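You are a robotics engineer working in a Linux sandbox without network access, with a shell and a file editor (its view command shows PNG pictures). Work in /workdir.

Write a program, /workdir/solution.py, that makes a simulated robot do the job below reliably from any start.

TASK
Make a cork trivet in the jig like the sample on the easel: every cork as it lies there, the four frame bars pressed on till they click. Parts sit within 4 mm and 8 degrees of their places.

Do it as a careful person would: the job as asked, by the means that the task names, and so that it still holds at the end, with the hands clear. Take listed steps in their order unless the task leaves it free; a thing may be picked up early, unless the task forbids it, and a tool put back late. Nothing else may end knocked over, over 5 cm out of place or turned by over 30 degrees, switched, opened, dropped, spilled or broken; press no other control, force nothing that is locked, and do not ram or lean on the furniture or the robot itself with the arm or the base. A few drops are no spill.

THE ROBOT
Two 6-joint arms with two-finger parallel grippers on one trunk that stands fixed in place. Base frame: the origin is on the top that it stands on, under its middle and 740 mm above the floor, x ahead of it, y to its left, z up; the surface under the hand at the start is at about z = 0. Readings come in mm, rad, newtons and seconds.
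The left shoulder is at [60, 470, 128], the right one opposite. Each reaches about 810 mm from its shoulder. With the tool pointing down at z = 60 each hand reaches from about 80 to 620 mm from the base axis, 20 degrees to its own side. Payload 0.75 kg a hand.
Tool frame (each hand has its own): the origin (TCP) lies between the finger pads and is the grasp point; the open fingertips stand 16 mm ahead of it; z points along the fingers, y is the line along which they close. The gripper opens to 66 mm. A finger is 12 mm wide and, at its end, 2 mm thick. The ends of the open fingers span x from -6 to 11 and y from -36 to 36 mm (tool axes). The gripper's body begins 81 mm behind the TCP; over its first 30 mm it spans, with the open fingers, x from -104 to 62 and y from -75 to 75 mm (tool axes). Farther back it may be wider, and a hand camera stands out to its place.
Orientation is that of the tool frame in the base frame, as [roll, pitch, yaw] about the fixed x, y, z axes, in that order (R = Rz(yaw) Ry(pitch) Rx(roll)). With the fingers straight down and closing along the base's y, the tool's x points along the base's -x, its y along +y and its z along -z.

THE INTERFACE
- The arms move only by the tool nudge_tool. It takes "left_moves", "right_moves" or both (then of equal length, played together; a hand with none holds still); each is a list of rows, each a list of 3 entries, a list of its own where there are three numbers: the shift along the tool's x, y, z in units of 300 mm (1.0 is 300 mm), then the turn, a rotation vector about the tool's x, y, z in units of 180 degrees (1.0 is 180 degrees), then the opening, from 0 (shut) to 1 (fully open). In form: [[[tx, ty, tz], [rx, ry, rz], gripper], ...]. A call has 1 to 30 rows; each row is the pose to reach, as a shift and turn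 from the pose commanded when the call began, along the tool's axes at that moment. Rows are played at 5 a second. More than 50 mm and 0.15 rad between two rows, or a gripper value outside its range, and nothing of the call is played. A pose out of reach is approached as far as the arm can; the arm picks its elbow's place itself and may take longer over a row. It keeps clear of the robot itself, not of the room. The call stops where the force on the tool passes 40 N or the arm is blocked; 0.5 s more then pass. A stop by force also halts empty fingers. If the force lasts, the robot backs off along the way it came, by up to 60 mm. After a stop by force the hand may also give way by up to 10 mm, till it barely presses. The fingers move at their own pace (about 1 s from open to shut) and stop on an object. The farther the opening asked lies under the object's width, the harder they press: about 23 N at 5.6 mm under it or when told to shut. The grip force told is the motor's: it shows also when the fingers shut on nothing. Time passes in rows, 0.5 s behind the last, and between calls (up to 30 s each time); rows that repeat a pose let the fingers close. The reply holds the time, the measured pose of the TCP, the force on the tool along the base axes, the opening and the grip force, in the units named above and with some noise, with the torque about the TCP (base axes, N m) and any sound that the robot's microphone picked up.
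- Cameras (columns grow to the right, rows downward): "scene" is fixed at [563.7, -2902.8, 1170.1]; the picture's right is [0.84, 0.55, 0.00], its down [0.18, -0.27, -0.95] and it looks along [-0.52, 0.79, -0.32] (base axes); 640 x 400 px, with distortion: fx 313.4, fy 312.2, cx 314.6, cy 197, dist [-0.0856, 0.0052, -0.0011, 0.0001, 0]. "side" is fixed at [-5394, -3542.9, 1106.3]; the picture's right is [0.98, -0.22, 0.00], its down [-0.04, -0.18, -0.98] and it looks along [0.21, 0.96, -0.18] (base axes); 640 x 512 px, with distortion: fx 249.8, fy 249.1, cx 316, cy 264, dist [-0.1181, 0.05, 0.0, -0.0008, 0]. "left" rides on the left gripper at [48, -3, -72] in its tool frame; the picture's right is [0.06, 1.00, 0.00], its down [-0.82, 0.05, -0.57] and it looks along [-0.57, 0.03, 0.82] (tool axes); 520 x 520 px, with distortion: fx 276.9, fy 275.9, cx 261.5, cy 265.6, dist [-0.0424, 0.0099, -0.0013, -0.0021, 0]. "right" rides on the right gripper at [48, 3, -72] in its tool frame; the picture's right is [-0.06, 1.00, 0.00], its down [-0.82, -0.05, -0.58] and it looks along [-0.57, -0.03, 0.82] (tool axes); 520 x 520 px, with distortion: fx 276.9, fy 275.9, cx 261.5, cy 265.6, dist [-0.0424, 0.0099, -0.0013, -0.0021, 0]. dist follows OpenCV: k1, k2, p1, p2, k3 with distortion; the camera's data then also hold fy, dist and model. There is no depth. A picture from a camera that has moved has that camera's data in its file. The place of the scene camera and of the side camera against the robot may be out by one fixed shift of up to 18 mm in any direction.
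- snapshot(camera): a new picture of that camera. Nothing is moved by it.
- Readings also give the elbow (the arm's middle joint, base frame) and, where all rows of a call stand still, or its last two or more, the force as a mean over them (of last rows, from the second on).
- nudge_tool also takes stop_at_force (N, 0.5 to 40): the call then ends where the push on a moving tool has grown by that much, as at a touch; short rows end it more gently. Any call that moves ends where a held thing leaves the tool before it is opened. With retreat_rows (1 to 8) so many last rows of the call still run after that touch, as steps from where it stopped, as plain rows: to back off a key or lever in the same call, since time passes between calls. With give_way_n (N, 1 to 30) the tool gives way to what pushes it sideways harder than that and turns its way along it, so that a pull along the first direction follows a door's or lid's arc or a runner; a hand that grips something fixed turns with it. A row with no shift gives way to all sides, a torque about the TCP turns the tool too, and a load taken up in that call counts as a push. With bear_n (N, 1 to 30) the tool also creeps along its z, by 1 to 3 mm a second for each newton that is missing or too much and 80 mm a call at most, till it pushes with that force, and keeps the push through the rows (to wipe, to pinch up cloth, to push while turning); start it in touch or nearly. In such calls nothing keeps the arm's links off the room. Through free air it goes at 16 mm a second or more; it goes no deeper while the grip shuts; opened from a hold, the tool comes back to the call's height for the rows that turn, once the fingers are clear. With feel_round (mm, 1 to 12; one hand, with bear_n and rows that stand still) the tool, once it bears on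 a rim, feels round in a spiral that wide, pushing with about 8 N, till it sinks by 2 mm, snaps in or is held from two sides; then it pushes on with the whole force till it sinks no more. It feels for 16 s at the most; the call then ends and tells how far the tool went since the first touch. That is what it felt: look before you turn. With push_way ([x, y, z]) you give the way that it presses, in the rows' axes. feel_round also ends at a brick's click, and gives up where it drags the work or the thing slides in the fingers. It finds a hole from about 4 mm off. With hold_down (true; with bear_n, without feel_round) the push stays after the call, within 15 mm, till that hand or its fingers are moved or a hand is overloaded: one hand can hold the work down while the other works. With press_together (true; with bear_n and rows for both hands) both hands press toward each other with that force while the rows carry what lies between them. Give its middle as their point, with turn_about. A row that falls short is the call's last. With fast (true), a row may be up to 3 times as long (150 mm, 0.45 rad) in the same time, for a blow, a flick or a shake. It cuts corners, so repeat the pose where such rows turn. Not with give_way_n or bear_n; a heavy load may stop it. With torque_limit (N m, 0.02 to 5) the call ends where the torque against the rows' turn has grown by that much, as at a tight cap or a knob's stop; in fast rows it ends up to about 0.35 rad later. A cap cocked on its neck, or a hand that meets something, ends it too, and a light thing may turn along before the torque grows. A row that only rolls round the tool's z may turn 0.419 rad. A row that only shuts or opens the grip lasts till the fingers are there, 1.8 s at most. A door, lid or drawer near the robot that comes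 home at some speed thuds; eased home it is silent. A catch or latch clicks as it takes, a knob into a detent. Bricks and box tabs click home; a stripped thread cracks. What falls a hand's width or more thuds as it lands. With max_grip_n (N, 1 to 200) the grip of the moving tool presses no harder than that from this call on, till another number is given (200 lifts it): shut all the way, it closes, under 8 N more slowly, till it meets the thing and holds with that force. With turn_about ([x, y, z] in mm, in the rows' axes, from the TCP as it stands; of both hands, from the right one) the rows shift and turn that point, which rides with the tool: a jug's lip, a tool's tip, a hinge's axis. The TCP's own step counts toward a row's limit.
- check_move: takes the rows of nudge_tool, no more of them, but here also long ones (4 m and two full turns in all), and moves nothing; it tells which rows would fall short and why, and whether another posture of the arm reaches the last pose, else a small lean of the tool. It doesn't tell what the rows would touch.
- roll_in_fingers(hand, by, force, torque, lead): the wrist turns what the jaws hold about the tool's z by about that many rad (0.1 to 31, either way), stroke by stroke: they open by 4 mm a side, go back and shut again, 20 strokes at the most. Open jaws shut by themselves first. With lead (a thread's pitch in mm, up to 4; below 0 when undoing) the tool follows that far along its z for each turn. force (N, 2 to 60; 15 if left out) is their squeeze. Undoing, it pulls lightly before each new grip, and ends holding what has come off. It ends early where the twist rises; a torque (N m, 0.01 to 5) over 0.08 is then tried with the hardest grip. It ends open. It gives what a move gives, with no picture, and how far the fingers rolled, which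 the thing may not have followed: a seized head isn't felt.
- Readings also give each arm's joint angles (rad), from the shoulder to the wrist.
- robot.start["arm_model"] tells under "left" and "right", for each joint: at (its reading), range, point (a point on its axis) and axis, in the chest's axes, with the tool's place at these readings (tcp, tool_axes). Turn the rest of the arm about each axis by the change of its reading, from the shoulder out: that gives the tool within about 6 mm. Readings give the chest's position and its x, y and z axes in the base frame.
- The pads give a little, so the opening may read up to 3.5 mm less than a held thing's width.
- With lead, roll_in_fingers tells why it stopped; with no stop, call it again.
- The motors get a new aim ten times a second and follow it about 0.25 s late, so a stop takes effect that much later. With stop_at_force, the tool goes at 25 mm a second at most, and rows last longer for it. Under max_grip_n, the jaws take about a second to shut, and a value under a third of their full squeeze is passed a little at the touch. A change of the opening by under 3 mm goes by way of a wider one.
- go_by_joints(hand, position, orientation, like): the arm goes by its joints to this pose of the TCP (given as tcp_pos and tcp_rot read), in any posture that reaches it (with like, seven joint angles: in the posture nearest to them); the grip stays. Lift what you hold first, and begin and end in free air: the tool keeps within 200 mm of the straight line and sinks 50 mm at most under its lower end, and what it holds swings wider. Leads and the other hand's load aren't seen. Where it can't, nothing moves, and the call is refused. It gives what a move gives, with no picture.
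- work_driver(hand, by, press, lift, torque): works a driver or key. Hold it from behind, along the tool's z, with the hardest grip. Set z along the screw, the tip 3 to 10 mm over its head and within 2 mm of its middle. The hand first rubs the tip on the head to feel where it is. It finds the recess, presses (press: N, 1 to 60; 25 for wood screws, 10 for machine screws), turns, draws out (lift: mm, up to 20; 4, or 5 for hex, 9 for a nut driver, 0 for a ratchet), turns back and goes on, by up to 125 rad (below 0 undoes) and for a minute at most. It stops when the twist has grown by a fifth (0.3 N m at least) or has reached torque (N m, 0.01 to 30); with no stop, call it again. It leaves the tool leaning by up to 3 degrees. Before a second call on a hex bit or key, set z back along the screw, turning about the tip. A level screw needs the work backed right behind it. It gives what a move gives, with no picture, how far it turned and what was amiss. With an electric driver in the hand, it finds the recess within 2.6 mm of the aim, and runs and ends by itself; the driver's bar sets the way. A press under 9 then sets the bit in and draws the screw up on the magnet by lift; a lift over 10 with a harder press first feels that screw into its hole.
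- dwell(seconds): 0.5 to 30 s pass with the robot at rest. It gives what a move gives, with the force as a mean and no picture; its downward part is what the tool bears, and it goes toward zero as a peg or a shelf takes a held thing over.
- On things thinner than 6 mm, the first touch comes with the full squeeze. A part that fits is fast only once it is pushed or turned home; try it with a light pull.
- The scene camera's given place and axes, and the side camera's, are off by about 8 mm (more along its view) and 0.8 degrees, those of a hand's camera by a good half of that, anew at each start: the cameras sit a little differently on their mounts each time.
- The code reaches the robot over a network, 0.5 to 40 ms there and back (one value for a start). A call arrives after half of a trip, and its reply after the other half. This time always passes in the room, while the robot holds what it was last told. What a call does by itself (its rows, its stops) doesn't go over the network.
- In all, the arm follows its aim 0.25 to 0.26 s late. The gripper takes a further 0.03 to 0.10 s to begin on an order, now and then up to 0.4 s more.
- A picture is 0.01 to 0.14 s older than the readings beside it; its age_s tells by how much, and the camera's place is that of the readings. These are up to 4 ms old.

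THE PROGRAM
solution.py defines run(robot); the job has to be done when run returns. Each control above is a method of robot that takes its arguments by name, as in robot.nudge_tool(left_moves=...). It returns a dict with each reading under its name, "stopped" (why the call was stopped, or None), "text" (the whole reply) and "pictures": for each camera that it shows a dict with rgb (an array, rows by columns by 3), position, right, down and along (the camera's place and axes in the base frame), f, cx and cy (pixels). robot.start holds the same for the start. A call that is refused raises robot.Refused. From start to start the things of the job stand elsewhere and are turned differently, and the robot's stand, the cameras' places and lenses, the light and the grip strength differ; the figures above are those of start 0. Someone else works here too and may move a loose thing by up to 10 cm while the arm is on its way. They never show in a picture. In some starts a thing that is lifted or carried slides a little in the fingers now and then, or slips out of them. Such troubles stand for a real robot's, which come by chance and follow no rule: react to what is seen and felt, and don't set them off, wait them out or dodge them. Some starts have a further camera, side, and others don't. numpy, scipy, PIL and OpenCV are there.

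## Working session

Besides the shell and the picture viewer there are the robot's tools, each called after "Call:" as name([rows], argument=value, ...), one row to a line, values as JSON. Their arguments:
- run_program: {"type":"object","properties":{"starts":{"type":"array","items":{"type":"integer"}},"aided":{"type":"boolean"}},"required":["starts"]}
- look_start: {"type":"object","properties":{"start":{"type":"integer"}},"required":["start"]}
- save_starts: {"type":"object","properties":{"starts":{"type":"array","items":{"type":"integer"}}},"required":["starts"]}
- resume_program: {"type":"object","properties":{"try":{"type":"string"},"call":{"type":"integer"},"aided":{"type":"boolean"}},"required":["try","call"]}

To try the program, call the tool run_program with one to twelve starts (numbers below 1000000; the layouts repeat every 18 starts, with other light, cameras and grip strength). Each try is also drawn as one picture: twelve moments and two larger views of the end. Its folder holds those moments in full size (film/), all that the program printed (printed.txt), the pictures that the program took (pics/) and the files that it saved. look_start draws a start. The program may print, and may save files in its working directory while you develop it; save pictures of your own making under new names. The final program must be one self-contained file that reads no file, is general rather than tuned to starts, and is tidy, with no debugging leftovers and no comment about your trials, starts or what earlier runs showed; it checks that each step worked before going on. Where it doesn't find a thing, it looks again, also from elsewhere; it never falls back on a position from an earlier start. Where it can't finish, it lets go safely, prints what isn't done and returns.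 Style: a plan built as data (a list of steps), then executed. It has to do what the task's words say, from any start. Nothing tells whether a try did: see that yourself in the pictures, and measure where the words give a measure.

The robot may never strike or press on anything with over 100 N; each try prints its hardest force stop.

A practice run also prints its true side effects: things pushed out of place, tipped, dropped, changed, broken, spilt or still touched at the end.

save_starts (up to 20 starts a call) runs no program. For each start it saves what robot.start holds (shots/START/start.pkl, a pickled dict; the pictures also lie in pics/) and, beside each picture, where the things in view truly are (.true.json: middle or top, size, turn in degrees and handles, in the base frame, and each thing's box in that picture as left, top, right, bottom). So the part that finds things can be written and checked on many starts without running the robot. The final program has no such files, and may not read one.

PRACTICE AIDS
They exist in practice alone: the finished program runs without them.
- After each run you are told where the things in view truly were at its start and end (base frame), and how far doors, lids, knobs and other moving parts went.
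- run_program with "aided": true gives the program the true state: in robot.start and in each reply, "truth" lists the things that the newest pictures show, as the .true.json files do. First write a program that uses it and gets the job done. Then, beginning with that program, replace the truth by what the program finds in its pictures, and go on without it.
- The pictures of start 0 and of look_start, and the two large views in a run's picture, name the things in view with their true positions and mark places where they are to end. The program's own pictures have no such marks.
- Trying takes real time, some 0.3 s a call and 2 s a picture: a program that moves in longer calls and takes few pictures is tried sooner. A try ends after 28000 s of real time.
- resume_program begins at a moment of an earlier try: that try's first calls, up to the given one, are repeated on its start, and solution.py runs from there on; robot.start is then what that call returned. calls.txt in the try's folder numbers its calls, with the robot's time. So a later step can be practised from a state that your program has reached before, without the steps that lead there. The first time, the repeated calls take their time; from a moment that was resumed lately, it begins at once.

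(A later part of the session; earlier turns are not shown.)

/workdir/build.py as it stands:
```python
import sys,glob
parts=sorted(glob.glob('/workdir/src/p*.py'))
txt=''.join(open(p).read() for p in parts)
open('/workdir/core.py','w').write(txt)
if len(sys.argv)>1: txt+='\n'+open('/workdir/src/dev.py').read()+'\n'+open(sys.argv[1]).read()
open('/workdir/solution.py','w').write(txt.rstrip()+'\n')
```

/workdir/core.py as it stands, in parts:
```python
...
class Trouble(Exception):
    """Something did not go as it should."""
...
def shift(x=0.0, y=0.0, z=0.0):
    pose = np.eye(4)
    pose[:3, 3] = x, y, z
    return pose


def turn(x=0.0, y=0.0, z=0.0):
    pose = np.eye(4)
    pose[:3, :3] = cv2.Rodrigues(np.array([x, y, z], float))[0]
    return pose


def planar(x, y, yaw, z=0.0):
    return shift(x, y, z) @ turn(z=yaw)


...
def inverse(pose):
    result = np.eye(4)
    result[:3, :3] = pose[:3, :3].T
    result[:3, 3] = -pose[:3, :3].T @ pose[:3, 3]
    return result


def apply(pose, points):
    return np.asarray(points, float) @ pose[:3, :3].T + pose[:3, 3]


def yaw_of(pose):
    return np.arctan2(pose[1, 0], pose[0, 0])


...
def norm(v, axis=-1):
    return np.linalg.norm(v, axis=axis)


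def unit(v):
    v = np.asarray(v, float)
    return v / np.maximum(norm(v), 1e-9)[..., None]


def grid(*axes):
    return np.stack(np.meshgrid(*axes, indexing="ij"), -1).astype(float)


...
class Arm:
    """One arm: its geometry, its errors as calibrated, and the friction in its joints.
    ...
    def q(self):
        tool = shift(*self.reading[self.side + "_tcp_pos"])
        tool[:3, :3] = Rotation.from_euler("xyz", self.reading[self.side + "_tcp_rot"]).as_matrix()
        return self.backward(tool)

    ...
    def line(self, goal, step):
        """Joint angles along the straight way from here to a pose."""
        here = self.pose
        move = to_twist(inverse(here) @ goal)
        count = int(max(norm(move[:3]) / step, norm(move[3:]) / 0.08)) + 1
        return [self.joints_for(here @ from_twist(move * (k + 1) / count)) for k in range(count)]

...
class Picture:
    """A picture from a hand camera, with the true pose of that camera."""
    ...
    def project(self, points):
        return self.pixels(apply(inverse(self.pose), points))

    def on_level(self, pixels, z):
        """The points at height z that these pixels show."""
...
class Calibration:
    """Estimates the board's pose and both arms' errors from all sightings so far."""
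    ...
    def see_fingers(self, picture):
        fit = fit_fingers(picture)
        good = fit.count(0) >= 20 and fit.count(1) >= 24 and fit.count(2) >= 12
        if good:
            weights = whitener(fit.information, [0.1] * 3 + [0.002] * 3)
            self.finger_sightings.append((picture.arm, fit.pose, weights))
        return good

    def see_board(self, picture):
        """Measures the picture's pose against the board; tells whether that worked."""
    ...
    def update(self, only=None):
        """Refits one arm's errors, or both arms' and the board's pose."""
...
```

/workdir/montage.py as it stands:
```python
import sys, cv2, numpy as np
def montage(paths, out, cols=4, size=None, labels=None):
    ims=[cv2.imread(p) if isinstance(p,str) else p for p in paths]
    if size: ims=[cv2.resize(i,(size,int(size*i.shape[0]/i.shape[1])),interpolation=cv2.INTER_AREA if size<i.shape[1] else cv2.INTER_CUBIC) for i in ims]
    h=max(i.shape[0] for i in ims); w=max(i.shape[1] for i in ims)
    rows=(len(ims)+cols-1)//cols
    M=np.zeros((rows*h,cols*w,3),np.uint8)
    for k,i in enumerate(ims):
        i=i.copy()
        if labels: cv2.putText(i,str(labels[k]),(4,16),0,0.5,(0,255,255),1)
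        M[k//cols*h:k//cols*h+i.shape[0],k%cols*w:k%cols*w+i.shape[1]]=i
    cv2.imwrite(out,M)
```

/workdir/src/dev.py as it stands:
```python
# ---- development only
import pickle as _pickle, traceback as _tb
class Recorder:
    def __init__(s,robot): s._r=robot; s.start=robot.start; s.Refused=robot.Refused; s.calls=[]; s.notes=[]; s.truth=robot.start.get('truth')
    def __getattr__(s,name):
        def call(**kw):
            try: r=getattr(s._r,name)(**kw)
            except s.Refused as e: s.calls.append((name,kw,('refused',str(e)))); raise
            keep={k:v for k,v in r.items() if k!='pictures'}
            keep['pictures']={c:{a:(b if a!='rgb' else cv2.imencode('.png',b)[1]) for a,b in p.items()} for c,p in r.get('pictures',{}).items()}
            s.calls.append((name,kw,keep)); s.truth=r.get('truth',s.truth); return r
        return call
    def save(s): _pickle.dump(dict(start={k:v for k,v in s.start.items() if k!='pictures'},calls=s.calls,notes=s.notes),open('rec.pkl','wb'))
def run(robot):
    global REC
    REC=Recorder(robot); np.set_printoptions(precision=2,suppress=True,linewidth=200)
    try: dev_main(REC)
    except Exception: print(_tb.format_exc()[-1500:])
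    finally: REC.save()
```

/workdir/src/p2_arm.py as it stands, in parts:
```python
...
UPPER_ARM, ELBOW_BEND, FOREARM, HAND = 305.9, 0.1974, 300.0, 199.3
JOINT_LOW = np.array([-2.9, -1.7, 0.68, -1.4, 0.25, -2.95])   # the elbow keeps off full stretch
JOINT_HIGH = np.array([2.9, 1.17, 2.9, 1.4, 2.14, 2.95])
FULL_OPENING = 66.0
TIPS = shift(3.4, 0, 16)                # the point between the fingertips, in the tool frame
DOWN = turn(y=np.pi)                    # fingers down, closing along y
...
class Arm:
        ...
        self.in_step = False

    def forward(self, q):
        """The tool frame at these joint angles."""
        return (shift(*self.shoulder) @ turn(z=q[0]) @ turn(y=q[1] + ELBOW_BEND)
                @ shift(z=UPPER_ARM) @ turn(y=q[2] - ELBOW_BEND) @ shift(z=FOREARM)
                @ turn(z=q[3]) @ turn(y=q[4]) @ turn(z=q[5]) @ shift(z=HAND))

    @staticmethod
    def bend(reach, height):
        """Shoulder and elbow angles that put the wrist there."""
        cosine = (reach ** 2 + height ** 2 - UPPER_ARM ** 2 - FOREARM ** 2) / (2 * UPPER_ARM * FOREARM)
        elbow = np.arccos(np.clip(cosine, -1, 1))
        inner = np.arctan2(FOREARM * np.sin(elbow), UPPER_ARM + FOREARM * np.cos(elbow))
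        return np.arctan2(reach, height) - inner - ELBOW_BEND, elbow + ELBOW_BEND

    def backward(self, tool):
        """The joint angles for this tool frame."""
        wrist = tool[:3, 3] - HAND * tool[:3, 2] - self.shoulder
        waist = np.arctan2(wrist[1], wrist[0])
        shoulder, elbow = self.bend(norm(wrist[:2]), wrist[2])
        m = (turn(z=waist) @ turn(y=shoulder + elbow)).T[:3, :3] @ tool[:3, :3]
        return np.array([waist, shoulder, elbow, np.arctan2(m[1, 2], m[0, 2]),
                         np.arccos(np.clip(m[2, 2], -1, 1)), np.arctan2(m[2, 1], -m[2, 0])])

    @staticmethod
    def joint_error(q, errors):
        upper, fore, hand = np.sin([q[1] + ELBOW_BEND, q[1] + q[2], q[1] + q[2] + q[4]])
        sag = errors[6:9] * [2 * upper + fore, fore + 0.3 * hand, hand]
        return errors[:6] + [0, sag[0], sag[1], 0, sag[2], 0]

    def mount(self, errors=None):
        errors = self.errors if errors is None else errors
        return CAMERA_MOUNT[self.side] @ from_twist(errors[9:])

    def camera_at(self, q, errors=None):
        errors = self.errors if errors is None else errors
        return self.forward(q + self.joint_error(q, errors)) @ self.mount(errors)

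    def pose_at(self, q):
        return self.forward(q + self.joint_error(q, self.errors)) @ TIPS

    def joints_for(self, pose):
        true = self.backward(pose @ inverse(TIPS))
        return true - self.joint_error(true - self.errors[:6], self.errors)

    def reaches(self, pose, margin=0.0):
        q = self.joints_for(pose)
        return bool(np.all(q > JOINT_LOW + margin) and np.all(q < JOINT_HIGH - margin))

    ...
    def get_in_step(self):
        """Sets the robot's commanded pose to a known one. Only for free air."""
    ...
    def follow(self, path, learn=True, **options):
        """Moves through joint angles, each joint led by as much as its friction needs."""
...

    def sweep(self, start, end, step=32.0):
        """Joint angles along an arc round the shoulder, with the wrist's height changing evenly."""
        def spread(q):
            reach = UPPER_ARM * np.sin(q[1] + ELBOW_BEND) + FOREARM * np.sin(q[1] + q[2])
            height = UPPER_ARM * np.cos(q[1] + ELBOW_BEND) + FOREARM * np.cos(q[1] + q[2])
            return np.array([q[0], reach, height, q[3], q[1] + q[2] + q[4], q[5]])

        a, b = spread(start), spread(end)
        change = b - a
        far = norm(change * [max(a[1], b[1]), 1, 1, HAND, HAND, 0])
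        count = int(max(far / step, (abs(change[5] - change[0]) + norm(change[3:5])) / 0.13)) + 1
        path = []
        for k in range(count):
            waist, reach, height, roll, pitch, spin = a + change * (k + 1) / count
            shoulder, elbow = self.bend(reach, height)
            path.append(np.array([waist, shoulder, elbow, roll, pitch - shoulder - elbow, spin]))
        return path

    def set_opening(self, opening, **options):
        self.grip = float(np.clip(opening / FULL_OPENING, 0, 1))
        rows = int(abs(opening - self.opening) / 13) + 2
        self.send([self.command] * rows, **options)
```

Call:
run_program(starts=[0,3], aided=true)

```text
start 0: the program ran to its end; ended at 58 s after 41 calls; force stops 0; side effects: none; picture: runs/011_start0/film.png
truly, at the start (base frame, mm): pale cork middle [304.0, 147.0, 18.0], turned 21.0 degrees; red cork middle [249.0, -292.0, 18.0], turned -13.0 degrees; pale cork middle [281.0, 207.0, 18.0], turned 21.0 degrees; pale cork middle [258.0, 267.0, 18.0], turned 21.0 degrees; red cork middle [264.0, -230.0, 18.0], turned -13.0 degrees; pale cork middle [236.0, 327.0, 18.0], turned 21.0 degrees; pale cork middle [252.0, 127.0, 18.0], turned 21.0 degrees; pale cork middle [229.0, 187.0, 18.0], turned 21.0 degrees; long frame bar middle [486.0, 343.0, 8.0], turned -20.0 degrees; long frame bar middle [483.0, 201.0, 8.0], turned 137.0 degrees; short frame bar middle [664.0, -230.0, 8.0], turned -138.0 degrees; short frame bar middle [374.0, -298.0, 8.0], turned -35.0 degrees; trivet board middle [320.0, -50.0, 12.0], turned -90.0 degrees; sample trivet middle [539.0, -46.0, 98.0], turned -101.0 degrees; cork rest middle [244.0, 227.0, 5.0], turned -69.0 degrees; cork rest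 middle [230.0, -255.0, 5.0], turned -103.0 degrees
truly, at the end (base frame, mm): red cork middle [249.0, -292.0, 18.0], turned -13.0 degrees; red cork middle [264.0, -230.0, 18.0], turned -13.0 degrees; red cork middle [195.0, -279.0, 18.0], turned -13.0 degrees; red cork middle [210.0, -217.0, 18.0], turned -13.0 degrees; gold capped cork middle [330.0, -481.0, 14.0], turned 81.0 degrees; long frame bar middle [486.0, 343.0, 8.0], turned -20.0 degrees; long frame bar middle [483.0, 201.0, 8.0], turned 137.0 degrees; short frame bar middle [664.0, -230.0, 8.0], turned -138.0 degrees; short frame bar middle [374.0, -298.0, 8.0], turned -35.0 degrees; cork rest middle [244.0, 227.0, 5.0], turned -69.0 degrees; cork rest middle [230.0, -255.0, 5.0], turned -103.0 degrees; trivet board middle [320.0, -50.0, 12.0], turned -90.0 degrees
fingers True True True unreach left [312.48 -19.31 256.48] [-1.07  0.81  0.2  -0.07  2.04  0.4 ]
True unreach left [328.27 -29.47 257.02] [-1.04  0.82  0.21 -0.13  2.08 -1.98]

fingers True True True True True unreach right [335.73 -67.11 257.02] [0.89 0.53 0.65 0.18 1.93 1.85]

unreach left [291.9   10.32 250.  ] [-1.09  0.79  0.22 -0.02  2.14 -1.09]
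unreach left [421.8  -31.79 246.98] [-1.12  0.87  0.22  0.56  1.63 -0.84]
unreach left [291.9   10.32 250.  ] [-1.09  0.79  0.22 -0.02  2.14 -1.09]
unreach left [350.46 -49.68  95.59] [-1.01  1.07  0.22 -0.11  1.91 -1.04]
unreach left [323.92 -78.18  95.59] [-1.13  1.08  0.22  0.02  1.94  0.39]
unreach left [291.9   10.32 250.  ] [-1.09  0.79  0.22 -0.02  2.14 -1.09]

right True [2.88 0.26 0.02] right True [-0.14  0.31 -0.32] 
[319.73 -52.82] 0.17551681521030224 57.6

start 3: the program ran to its end; ended at 42 s after 32 calls; force stops 0; side effects: none; picture: runs/011_start3/film.png
truly, at the start (base frame, mm): pale cork middle [233.0, 286.0, 18.0], turned -7.0 degrees; red cork middle [332.0, -212.0, 18.0], turned -31.0 degrees; pale cork middle [241.0, 349.0, 18.0], turned -7.0 degrees; pale cork middle [249.0, 413.0, 18.0], turned -7.0 degrees; red cork middle [365.0, -157.0, 18.0], turned -31.0 degrees; pale cork middle [258.0, 476.0, 18.0], turned -7.0 degrees; pale cork middle [178.0, 293.0, 18.0], turned -7.0 degrees; red cork middle [284.0, -183.0, 18.0], turned -31.0 degrees; pale cork middle [186.0, 356.0, 18.0], turned -7.0 degrees; pale cork middle [194.0, 420.0, 18.0], turned -7.0 degrees; red cork middle [317.0, -128.0, 18.0], turned -31.0 degrees; pale cork middle [202.0, 483.0, 18.0], turned -7.0 degrees; gold capped cork middle [112.0, 66.0, 14.0], turned 77.0 degrees; long frame bar middle [345.0, 438.0, 8.0], turned -93.0 degrees; long frame bar middle [532.0, 349.0, 8.0], turned 59.0 degrees; short frame bar middle [355.0, -47.0, 8.0], turned -85.0 degrees
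truly, at the end (base frame, mm): pale cork middle [233.0, 286.0, 18.0], turned -7.0 degrees; red cork middle [332.0, -212.0, 18.0], turned -31.0 degrees; pale cork middle [241.0, 349.0, 18.0], turned -7.0 degrees; pale cork middle [249.0, 413.0, 18.0], turned -7.0 degrees; red cork middle [365.0, -157.0, 18.0], turned -31.0 degrees; pale cork middle [258.0, 476.0, 18.0], turned -7.0 degrees; pale cork middle [178.0, 293.0, 18.0], turned -7.0 degrees; red cork middle [284.0, -183.0, 18.0], turned -31.0 degrees; pale cork middle [186.0, 356.0, 18.0], turned -7.0 degrees; pale cork middle [194.0, 420.0, 18.0], turned -7.0 degrees; red cork middle [317.0, -128.0, 18.0], turned -31.0 degrees; pale cork middle [202.0, 483.0, 18.0], turned -7.0 degrees; gold capped cork middle [112.0, 66.0, 14.0], turned 77.0 degrees; long frame bar middle [345.0, 438.0, 8.0], turned -93.0 degrees; long frame bar middle [532.0, 349.0, 8.0], turned 59.0 degrees; short frame bar middle [355.0, -47.0, 8.0], turned -85.0 degrees
fingers True True True True True True 
fingers True True True unreach right [315.23  63.07 256.48] [ 1.12  0.84  0.19  0.03  1.98 -0.36]
True unreach right [331.02  73.24 257.02] [1.08 0.87 0.16 0.1  2.05 2.04]

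Traceback (most recent call last):
  File "solution.py", line 581, in run
    try: dev_main(REC)
         ~~~~~~~~^^^^^
  File "solution.py", line 613, in dev_main
    E=[t for n,k,r in REC.calls if isinstance(r,dict) for t in r.get('truth',[]) if t['name']=='sample trivet'][0]['centre']
      ~~~~~~~~~~~~~~~~~~~~~~~~~~~~~~~~~~~~~~~~~~~~~~~~~~~~~~~~~~~~~~~~~~~~~~~~~~~~~~~~~~~~~~~~~~~~~~~~~~~~~~~~~^^^
IndexError: list index out of range
```

```bash
cd /workdir && cat > recs.py <<'E'
# dev: load a recorded run
import pickle,cv2,numpy as np,glob
def load(run):
    R=pickle.load(open(f'/workdir/runs/{run}/rec.pkl','rb')); return R
def img(R,i):
    r=R['calls'][i][2]; (c,p),=r['pictures'].items(); p=dict(p); p['rgb']=cv2.imdecode(p['rgb'],1); return c,p
def snaps(R): return [i for i,c in enumerate(R['calls']) if c[0]=='snapshot']
def show(run,out='v/a.png',idx=None,cols=5,size=330):
    from montage import montage
    R=load(run); S=snaps(R) if idx is None else idx
    montage([img(R,i)[1]['rgb'][...,::-1].copy() for i in S],out,cols=cols,size=size,labels=[f'{i} {img(R,i)[0]}' for i in S])
if __name__=='__main__':
    import sys
    a=sys.argv
    show(a[1],idx=eval(a[2]) if len(a)>2 and a[2]!='-' else None,cols=int(a[3]) if len(a)>3 else 5,size=int(a[4]) if len(a)>4 else 330)
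E
python recs.py 011_start3 - 6 300
```

```text
(no output)
```

View /workdir/v/a.png

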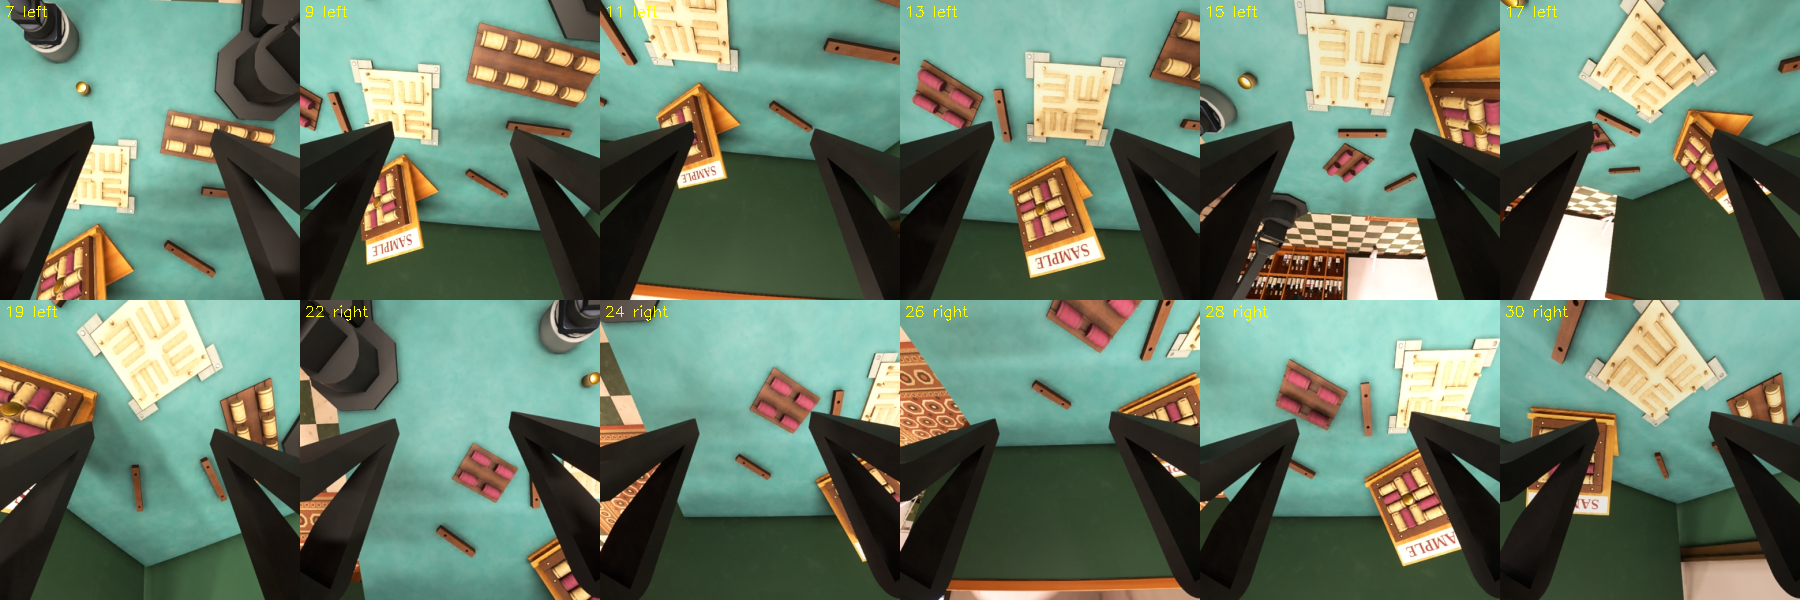

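```bash
cd /workdir && python - <<'E'
from recs import *
for run in ('011_start3','011_start0'):
    R=load(run)
    for i in snaps(R)[:8]:
        r=R['calls'][i][2]; print(i,len(r.get('truth',[])),sorted(set(t['name'] for t in r.get('truth',[]))))
E
ls runs/011_start3 runs/011_start3/pics | head -40; cat runs/011_start3/calls.txt | head -12 | cut -c1-200
```

```text
7 16 ['gold capped cork', 'long frame bar', 'pale cork', 'red cork', 'short frame bar']
9 16 ['gold capped cork', 'long frame bar', 'pale cork', 'red cork', 'short frame bar']
11 16 ['gold capped cork', 'long frame bar', 'pale cork', 'red cork', 'short frame bar']
13 16 ['gold capped cork', 'long frame bar', 'pale cork', 'red cork', 'short frame bar']
15 16 ['gold capped cork', 'long frame bar', 'pale cork', 'red cork', 'short frame bar']
17 16 ['gold capped cork', 'long frame bar', 'pale cork', 'red cork', 'short frame bar']
19 16 ['gold capped cork', 'long frame bar', 'pale cork', 'red cork', 'short frame bar']
22 16 ['gold capped cork', 'long frame bar', 'pale cork', 'red cork', 'short frame bar']
7 16 ['cork rest', 'long frame bar', 'pale cork', 'red cork', 'short frame bar', 'trivet board']
9 16 ['cork rest', 'long frame bar', 'pale cork', 'red cork', 'short frame bar']
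11 11 ['cork rest', 'long frame bar', 'pale cork', 'red cork', 'sample trivet', 'short frame bar', 'trivet board']
13 16 ['long frame bar', 'pale cork', 'red cork', 'short frame bar', 'trivet board']
15 12 ['cork rest', 'long frame bar', 'red cork', 'sample trivet', 'short frame bar', 'trivet board']
18 12 ['cork rest', 'long frame bar', 'red cork', 'sample trivet', 'short frame bar', 'trivet board']
20 13 ['cork rest', 'gold capped cork', 'long frame bar', 'red cork', 'sample trivet', 'short frame bar', 'trivet board']
22 13 ['cork rest', 'gold capped cork', 'long frame bar', 'red cork', 'sample trivet', 'short frame bar', 'trivet board']
runs/011_start3:
calls.txt
film
film.png
pics
printed.txt
rec.pkl
solution.py

runs/011_start3/pics:
000_left.json
000_left.png
000_right.json
000_right.png
000_scene.json
000_scene.png
000_side.json
000_side.png
009_left.json
009_left.png
012_left.json
012_left.png
014_left.json
014_left.png
016_left.json
016_left.png
019_left.json
019_left.png
021_left.json
021_left.png
024_left.json
024_left.png
027_right.json
027_right.png
030_right.json
030_right.png
032_right.json
032_right.png
034_right.json
034_right.png
1 0.9 s nudge_tool
2 1.7 s go_by_joints
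3 3.4 s nudge_tool
4 4.7 s nudge_tool
5 5.5 s go_by_joints
6 8.0 s nudge_tool
7 9.7 s nudge_tool
8 9.7 s snapshot
9 11.4 s nudge_tool
10 11.4 s snapshot
11 13.0 s nudge_tool
12 13.0 s snapshot
```

```bash
cd /workdir && cat >> recs.py <<'E'
E
cat > offline.py <<'E'
# dev: rebuild Picture objects from a recorded run
import core as C, numpy as np, pickle, cv2
from recs import *
np.set_printoptions(precision=2,suppress=True,linewidth=200)
class Fake:
    def snapshot(s,camera): return {'pictures':{camera:s.pic}}
def pictures(run,cal_from_notes=True):
    R=load(run); rb=Fake(); rb.start=R['start']; arms={h:C.Arm(rb,h) for h in ('left','right')}
    cal=C.Calibration(list(arms.values())); P={}
    last={h:R['start'] for h in arms}
    for i,(n,k,r) in enumerate(R['calls']):
        if n=='snapshot':
            c,p=img(R,i); rb.pic=p; arms[c].reading=last[c]; P[i]=C.Picture(arms[c]); P[i].truth=r.get('truth')
        elif isinstance(r,dict) and 'left_tcp_pos' in r:
            for h in arms: last[h]=r
    for n in R['notes']:
        if n[0]=='errors':
            for h,e in zip(arms,n[1]): arms[h].errors=e
            cal.board=n[2]
    return R,arms,cal,P
def truths(R):
    T={}
    for t in R['start'].get('truth',[])+[t for n,k,r in R['calls'] if isinstance(r,dict) for t in r.get('truth',[])]:
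        T[(t['name'],tuple(t['centre']))]=t
    return list(T.values())
E
python - <<'E'
from offline import *
R,arms,cal,P=pictures('011_start0'); print(R['notes'][:-1]); print([t for t in truths(R) if 'sample' in t['name']])
i=[n[0] for n in R['notes'] if n[-1:]==('easel',)][0] if 0 else [n[0] for n in R['notes'][:-1] if n[2]=='easel'][0]
cv2.imwrite('v/a.png',cv2.resize(img(R,i)[1]['rgb'][...,::-1],None,fx=2.5,fy=2.5,interpolation=cv2.INTER_CUBIC))
E
```

```text
[(7, 'left', 'survey'), (9, 'left', 'survey'), (11, 'left', 'survey'), (13, 'left', 'board'), (15, 'left', 'board'), (18, 'right', 'survey'), (20, 'right', 'survey'), (22, 'right', 'survey'), (24, 'right', 'board'), (26, 'right', 'board'), (28, 'right', 'board'), (33, 'right', 'easel'), (36, 'right', 'low'), (38, 'right', 'low')]
[{'name': 'sample trivet', 'centre': [539.0, -46.0, 98.0], 'size': [190.0, 169.0, 196.0], 'yaw': -101.0, 'tilt': 0, 'foot_top_z': [0.0, 196.0]}]
```

View /workdir/v/a.png

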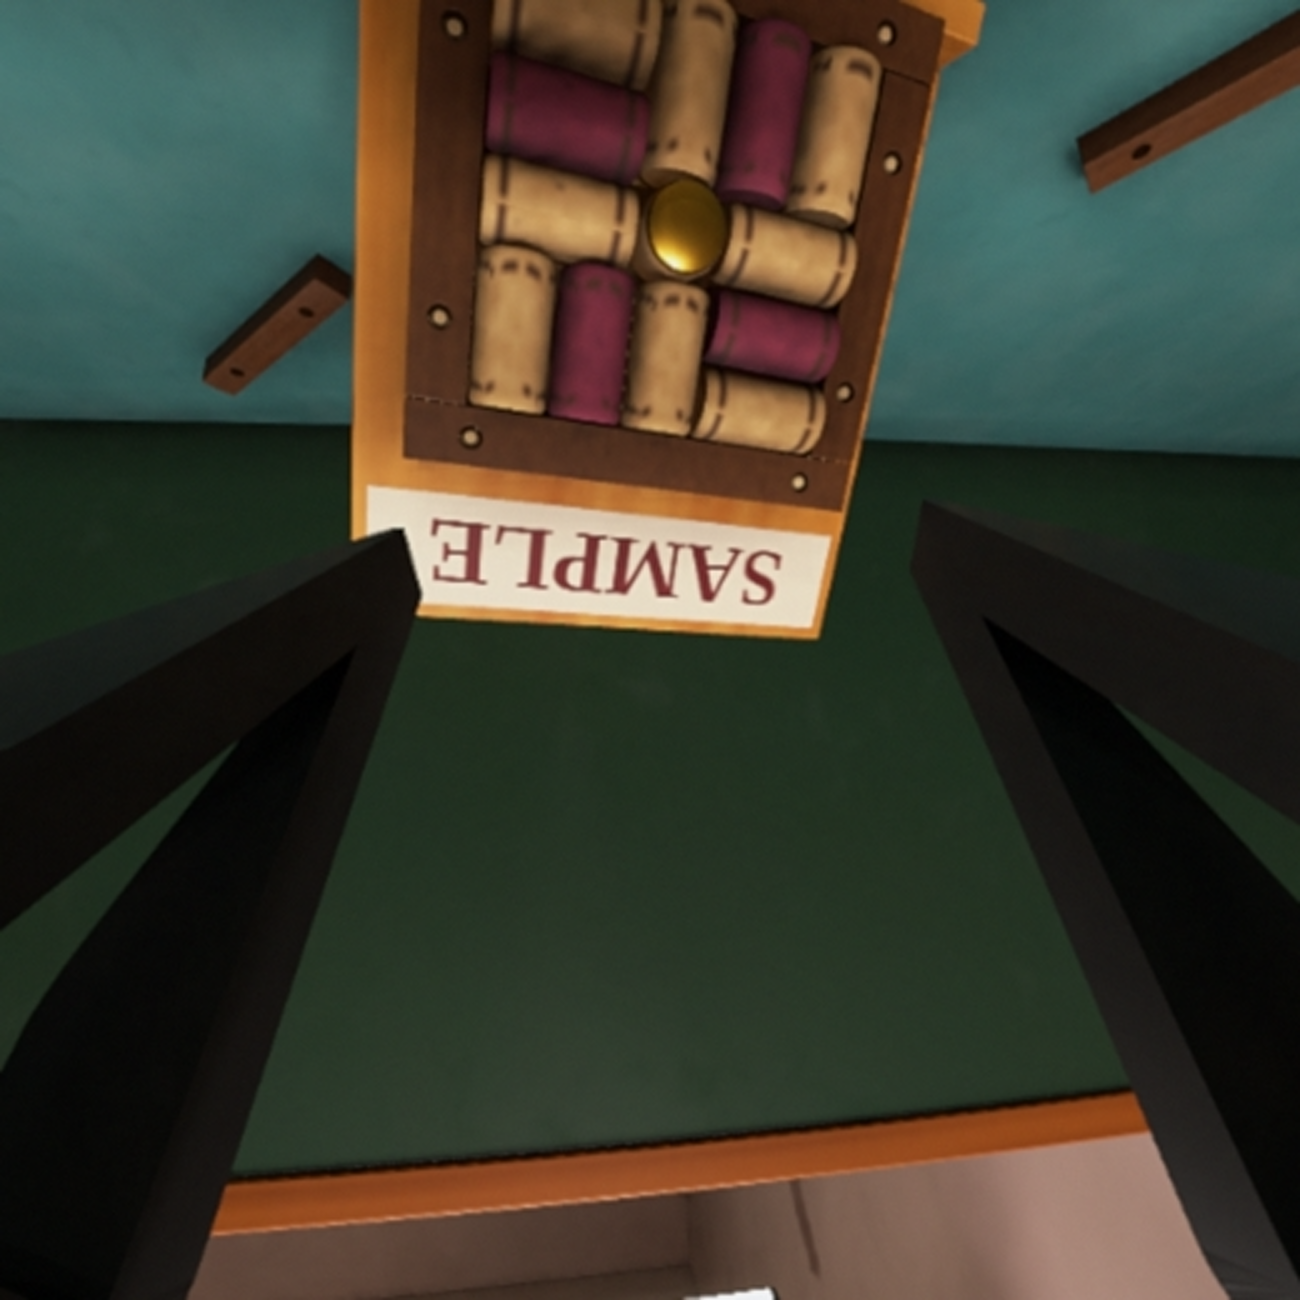

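```bash
cd /workdir && python - <<'E'
from offline import *
from core import *
R,arms,cal,P=pictures('011_start0'); p=P[33]
px=(np.array([(470,437),(799,482),(885,33),(454,27),(439,316),(892,163),(843,392)])+0.5)/2.5-0.5
pt=np.array([(69,-58),(69,58),(-69,58),(-36,-69),(36,-69),(-36,69),(36,69)]); pt=np.c_[pt,[23]*7]
f=lambda v:(p.project(apply(planar(v[0],v[1],v[2],v[3])@turn(y=-v[4]),pt))-px).ravel()
r=least_squares(f,[530,-46,-0.2,80,0.9]); print(r.x,np.degrees(r.x[[2,4]]),r.fun)
E=planar(r.x[0],r.x[1],r.x[2],r.x[3])@turn(y=-r.x[4])
def onplane(p,pix,z):
    old=p.measured_pose; p.measured_pose=inverse(E)@p.pose; o=p.on_level((np.array(pix)+.5)/2.5-.5,z); p.measured_pose=old; return o
print('label',onplane(p,[(368,486),(831,536),(815,630),(820,638),(352,520),(360,10),(983,5),(975,45)],0))
print('bars',onplane(p,[(404,457),(841,511),(943,18)],24))
print('gold',onplane(p,[(687,228)],35))
from montage import montage
ims=[]
for i in (11,13,15,22,24,26,28):
    im=cv2.resize(img(R,i)[1]['rgb'][...,::-1],None,fx=2,fy=2,interpolation=cv2.INTER_CUBIC); q=P[i]
    F=planar(539,-46,np.radians(-11))
    box=apply(F,[(sx*84.5,sy*95,z) for z in (0,196) for sx,sy in ((1,1),(1,-1),(-1,-1),(-1,1))]); u=(q.project(box)*2+.5).astype(int)
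    for a,b in [(0,1),(1,2),(2,3),(3,0),(4,5),(5,6),(6,7),(7,4),(0,4),(1,5),(2,6),(3,7)]: cv2.line(im,tuple(u[a]),tuple(u[b]),(255,0,0),1)
    for w in q.project(apply(E,pt)): cv2.circle(im,tuple((w*2+.5).astype(int)),3,(0,255,0),1)
    ims.append(im)
montage(ims[:3]+ims[3:6],'v/a.png',cols=3,size=620)
E
```

```text
[525.75 -46.19  -0.2   84.96   0.96] [-11.35  54.76] [ 0.16 -0.08 -0.23 -0.08  0.18  0.08 -0.17 -0.18  0.08  0.22 -0.43  0.02  0.44  0.02]
label [[  90.29  -89.76    0.  ]
 [  89.78   90.3     0.  ]
 [ 131.08   92.62    0.  ]
 [ 134.6    96.01    0.  ]
 [ 102.34  -94.72    0.  ]
 [ -42.77  -94.63    0.  ]
 [-100.09  105.91    0.  ]
 [ -88.34  106.27    0.  ]]
bars [[ 77.51 -77.41  24.  ]
 [ 77.31  77.58  24.  ]
 [-77.84  76.43  24.  ]]
gold [[ 0.87 -0.73 35.  ]]
```

View /workdir/v/a.png

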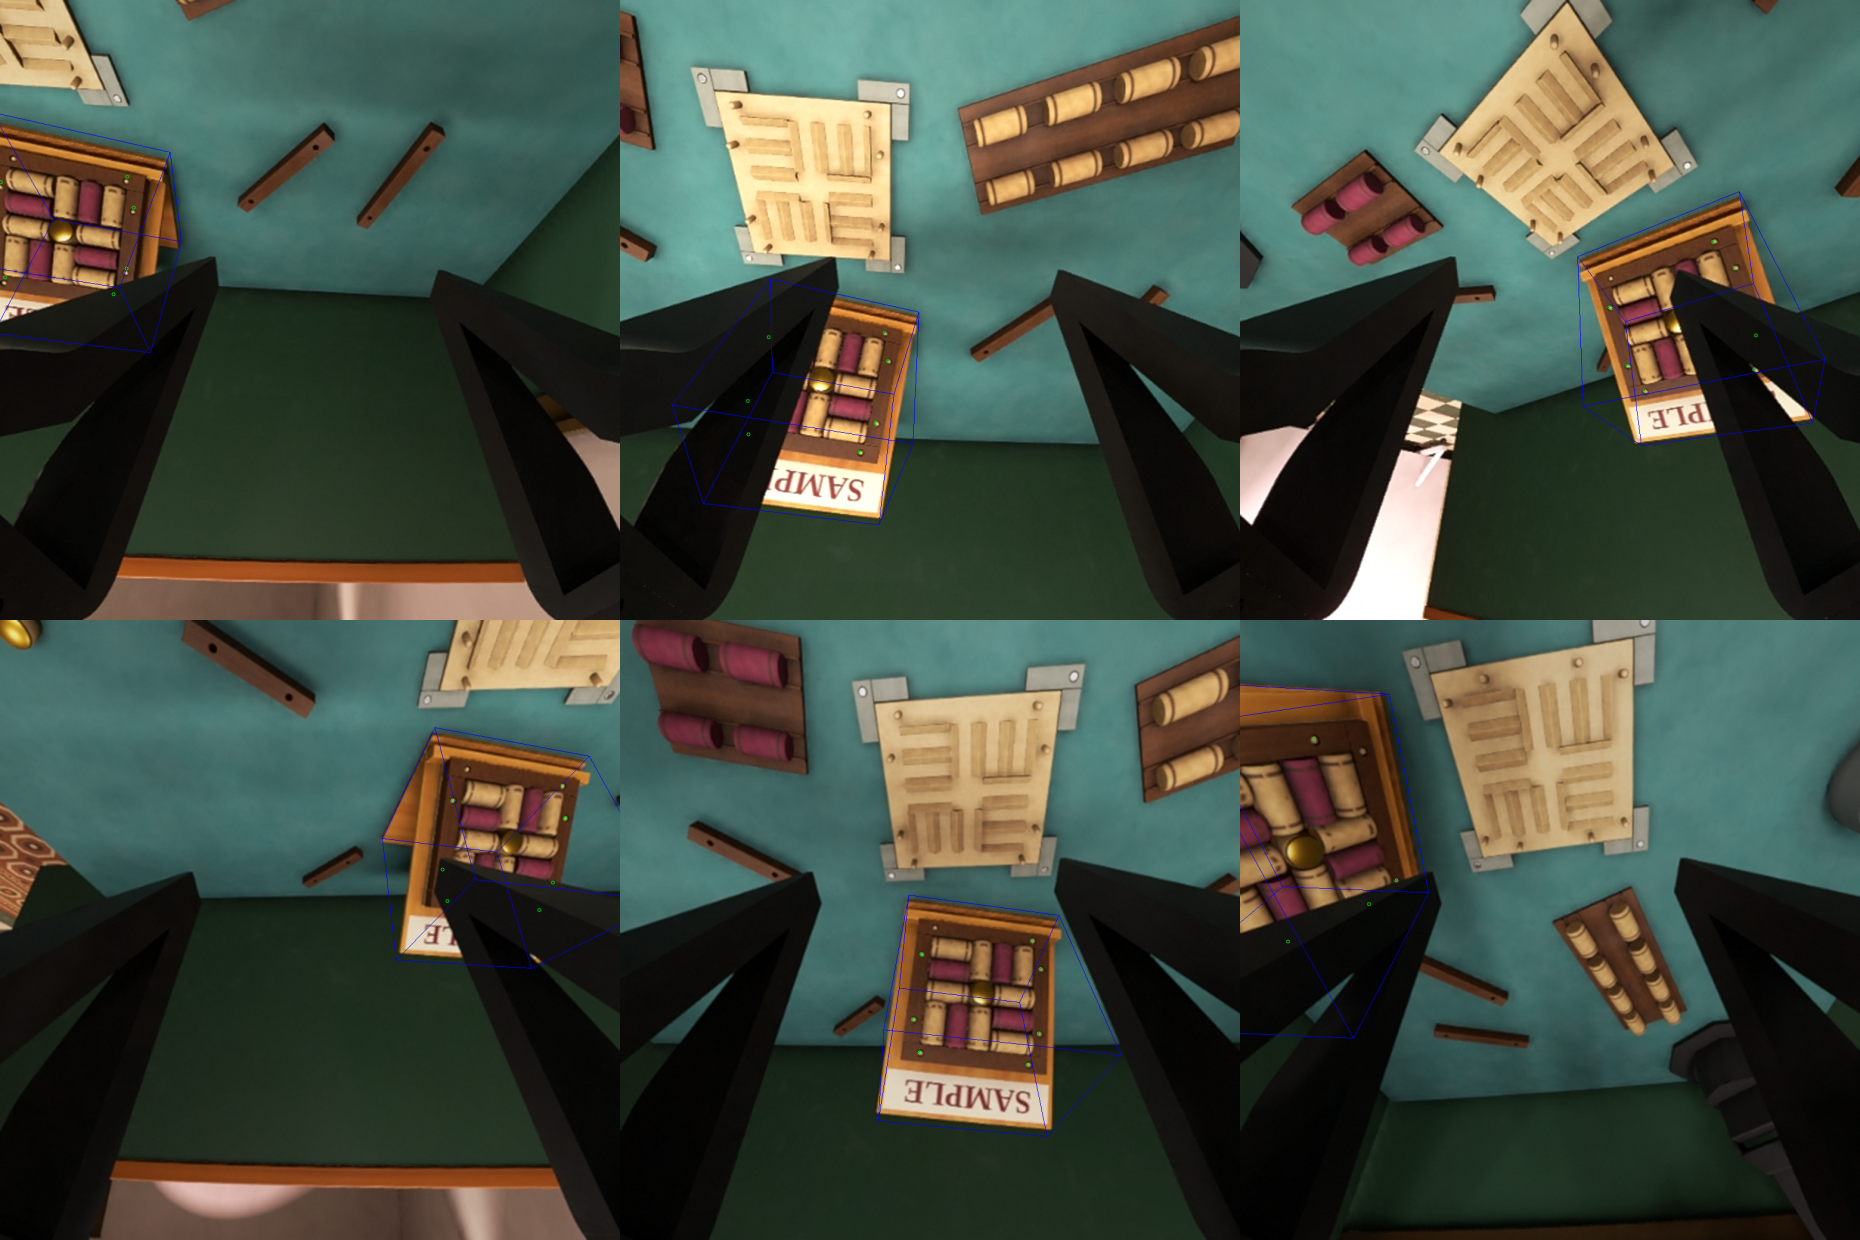

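```bash
cd /workdir
cat > src/p5_room.py <<'E'
# ---------------------------------------------------------------------------- getting about

def box_points(xs, ys, zs):
    return grid(xs, ys, zs).reshape(-1, 3)


# Points on the hand's hull, in the fingertips' frame: fingers, rail, camera, bracket and wrist.
HAND_POINTS = np.vstack([
    box_points([0], [-36, 0, 36], [0]), box_points([-18, 12], [-52, 52], [-40]),
    box_points([-38, 10, 59], [-78, -39, 0, 39, 78], [-76, -127]), box_points([75], [-24, 24], [-92, -127]),
    box_points([-121, -80], [-32, 32], [-97, -161]), box_points([-48, 42], [-45, 45], [-170, -215])])
SAMPLE_HEIGHT, SAMPLE_LEAN = 85.0, np.radians(55)
CRUISE_HEIGHT = 50.0                    # over everything that lies on the table
HIGH = 260.0                            # over the easel, too


def hand_pose(point, yaw=0.0, tilt=0.0):
    return shift(*point) @ turn(z=yaw) @ DOWN @ turn(y=tilt)


def leaning(arm, pose, lean, pivot=None):
    """The pose with the wrist leant towards the shoulder, about the fingertips or another point."""
    pivot = pose[:3, 3] if pivot is None else pivot
    x, y = unit(pivot[:2] - arm.shoulder[:2])
    return shift(*pivot) @ turn(lean * y, -lean * x) @ shift(*-pivot) @ pose


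def raised(pose, height):
    return shift(z=height) @ pose


class Room:
    """What the hands must keep off: the easel, the walls and the robot itself."""

    def __init__(self, arms):
        self.arms = arms
        self.easel = None               # its pose on the table, under the sample's middle
        self.walls = []                 # each as its direction from the robot and its distance

    def clearance(self, points):
        x, y, z = points.T
        gaps = [np.maximum(np.hypot(x, y) - 70, z - 140)]
        for arm in self.arms:
            radius = norm(points[:, :2] - arm.shoulder[:2])
            gaps += [np.maximum(radius - 100, z - 40), np.maximum(radius - 55, z - 170)]
        gaps += [distance - points[:, :2] @ way for way, distance in self.walls]
        if self.easel is not None:
            x, y, z = apply(inverse(self.easel), points).T
            face = (z - SAMPLE_HEIGHT) * np.cos(SAMPLE_LEAN) - x * np.sin(SAMPLE_LEAN) - 34
            gaps.append(np.max([face, -72 - x, x - 99, np.abs(y) - 96, z - 197], axis=0))
        return np.min(gaps)

    def hand_clearance(self, pose):
        return self.clearance(apply(pose, HAND_POINTS))

    def path_clearance(self, arm, path):
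        """How near the hand and its load come to anything, the things on the table included."""
        points = HAND_POINTS if arm.load is None else np.vstack([HAND_POINTS, arm.load.corners()])
        points = np.vstack([apply(arm.pose_at(q), points) for q in path])
        return min(self.clearance(points), 2 * (points[:, 2].min() - CRUISE_HEIGHT) + 25)

    def route(self, arm, goal):
        """The lowest and most direct way to a pose that keeps clear."""
        start, end = arm.q, arm.joints_for(goal)
        wanted = min(25, self.path_clearance(arm, [start]) - 2, self.path_clearance(arm, [end]) - 2)
        best = -np.inf, None
        for rise, reach in [(0, 600), (25, 600), (0, 480), (25, 400), (70, 520), (70, 400), (130, 480),
                            (130, 330), (200, 480), (200, 330)]:
            stops = [start] + [arm.drawn_in(q, reach, rise) for q in (start, end) if reach < 600 or rise] + [end]
            path = [q for a, b in zip(stops, stops[1:]) if norm(a - b) > 1e-3 for q in arm.sweep(a, b)] or [end]
            clearance = self.path_clearance(arm, path)
            if clearance >= wanted:
                return path
            best = max(best, (clearance, path), key=lambda option: option[0])
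        if best[0] < min(wanted, 5):
            raise Trouble(f"the {arm.side} arm finds no free way")
        return best[1]

    def travel(self, arm, goal):
        path = self.route(arm, goal)
        stopped = arm.follow(path + path[-1:])
        if stopped:
            raise Trouble(f"the {arm.side} arm was stopped: {stopped}")

    def viewpoint(self, arm, point, distance, yaws, tilt=0.0):
        """A pose within reach from which the point shows above the fingertips."""
        point = np.asarray(point, float)
        for lean in (0, 0.12, -0.12, 0.24, -0.24, 0.36, 0.48, 0.6, 0.72):
            for yaw in yaws:
                pose = hand_pose(point, yaw, tilt) @ shift(0.14 * distance - 32, 0, -distance)
                pose = leaning(arm, pose, lean, point)
                if arm.reaches(pose, 0.04) and self.hand_clearance(pose) > 25:
                    return pose
        return None


E
python - <<'E'
import re
p='/workdir/src/p2_arm.py'; s=open(p).read()
old=s[s.index("    def sweep(self"):s.index("    def set_opening")]
new='''    @staticmethod
    def spread(q):
        """A posture as waist angle, the wrist's reach and height, and the hand's three angles."""
        reach = UPPER_ARM * np.sin(q[1] + ELBOW_BEND) + FOREARM * np.sin(q[1] + q[2])
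        height = UPPER_ARM * np.cos(q[1] + ELBOW_BEND) + FOREARM * np.cos(q[1] + q[2])
        return np.array([q[0], reach, height, q[3], q[1] + q[2] + q[4], q[5]])

    def gather(self, waist, reach, height, roll, pitch, spin):
        shoulder, elbow = self.bend(reach, height)
        q = np.array([waist, shoulder, elbow, roll, pitch - shoulder - elbow, spin])
        return np.clip(q, JOINT_LOW - 0.08, JOINT_HIGH + 0.03)

    def drawn_in(self, q, reach, rise):
        """This posture with the wrist raised, and no farther out than reach."""
        posture = self.spread(q) + [0, 0, rise, 0, 0, 0]
        posture[1] = min(posture[1], reach, np.sqrt(max(LONGEST_REACH ** 2 - posture[2] ** 2, 0)))
        return self.gather(*posture)

    def sweep(self, start, end, step=32.0):
        """Joint angles along an arc round the shoulder, with the wrist's height changing evenly."""
        a, b = self.spread(start), self.spread(end)
        change = b - a
        far = norm(change * [max(a[1], b[1]), 1, 1, HAND, HAND, 0])
        count = int(max(far / step, (abs(change[5] - change[0]) + norm(change[3:5])) / 0.13)) + 1
        return [self.gather(*(a + change * (k + 1) / count)) for k in range(count)]

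'''
s=s.replace(old,new).replace("FULL_OPENING = 66.0","LONGEST_REACH, FULL_OPENING = 586.0, 66.0")
open(p,'w').write(s)
E
cat > d1.py <<'E'
def dev_main(robot):
    arms=[Arm(robot,s) for s in ('left','right')]; cal=Calibration(arms); room=Room(arms)
    def go(a,pose):
        if pose is None or not a.reaches(pose): print('unreach',a.side,end=' '); return False
        room.travel(a,pose); return True
    def snap(a,tag):
        p=Picture(a); REC.notes.append((len(REC.calls)-1,a.side,tag)); return p
    park={a:hand_pose((200,a.outward*340,290)) for a in arms}
    for a in arms:
        p=a.pose
        a.follow(a.line(raised(p,max(0,280-p[2,3])),30)); a.get_in_step()
        go(a,park[a])
    for a in arms:
        s=a.outward
        for t in (0.42,0,-0.42):
            if go(a,hand_pose((250-100*t,s*250,290),0,t)):
                p=snap(a,'survey')
                if t==0: print('fingers',int(cal.see_fingers(p)),end=' ')
        go(a,hand_pose((270,s*70,270))); p=snap(a,'board'); print(int(cal.see_board(p)),int(cal.see_fingers(p)),end=' ')
        B=np.r_[cal.board[:2,3],8]
        for yaw,t in ((-s*1.5,0),(-s*0.7,-0.2),(s*0.9,0.1)):
            if go(a,room.viewpoint(a,B,270,[yaw],t)): print(int(cal.see_board(snap(a,'board'))),end=' ')
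        for yaw,t in ((-s*0.2,0.1),(-s*1.5,0.1)):
            go(a,room.viewpoint(a,B,250,[yaw],t))
            if go(a,room.viewpoint(a,B,100,[yaw],t)):
                p=snap(a,'low'); pred=p.pose; ok=cal.see_board(p); tip=inverse(a.mount())@TIPS
                print(int(ok),(p.pose@tip-pred@tip)[:3,3],end=' ')
        go(a,room.viewpoint(a,B,250,[yaw],t)); go(a,park[a]); print()
    cal.update(); print(cal.board[:2,3],np.degrees(yaw_of(cal.board)))
    REC.notes.append(('errors',[a.errors for a in arms],cal.board))
E
python build.py d1.py && python -c "import core"
```

```text
(no output)
```

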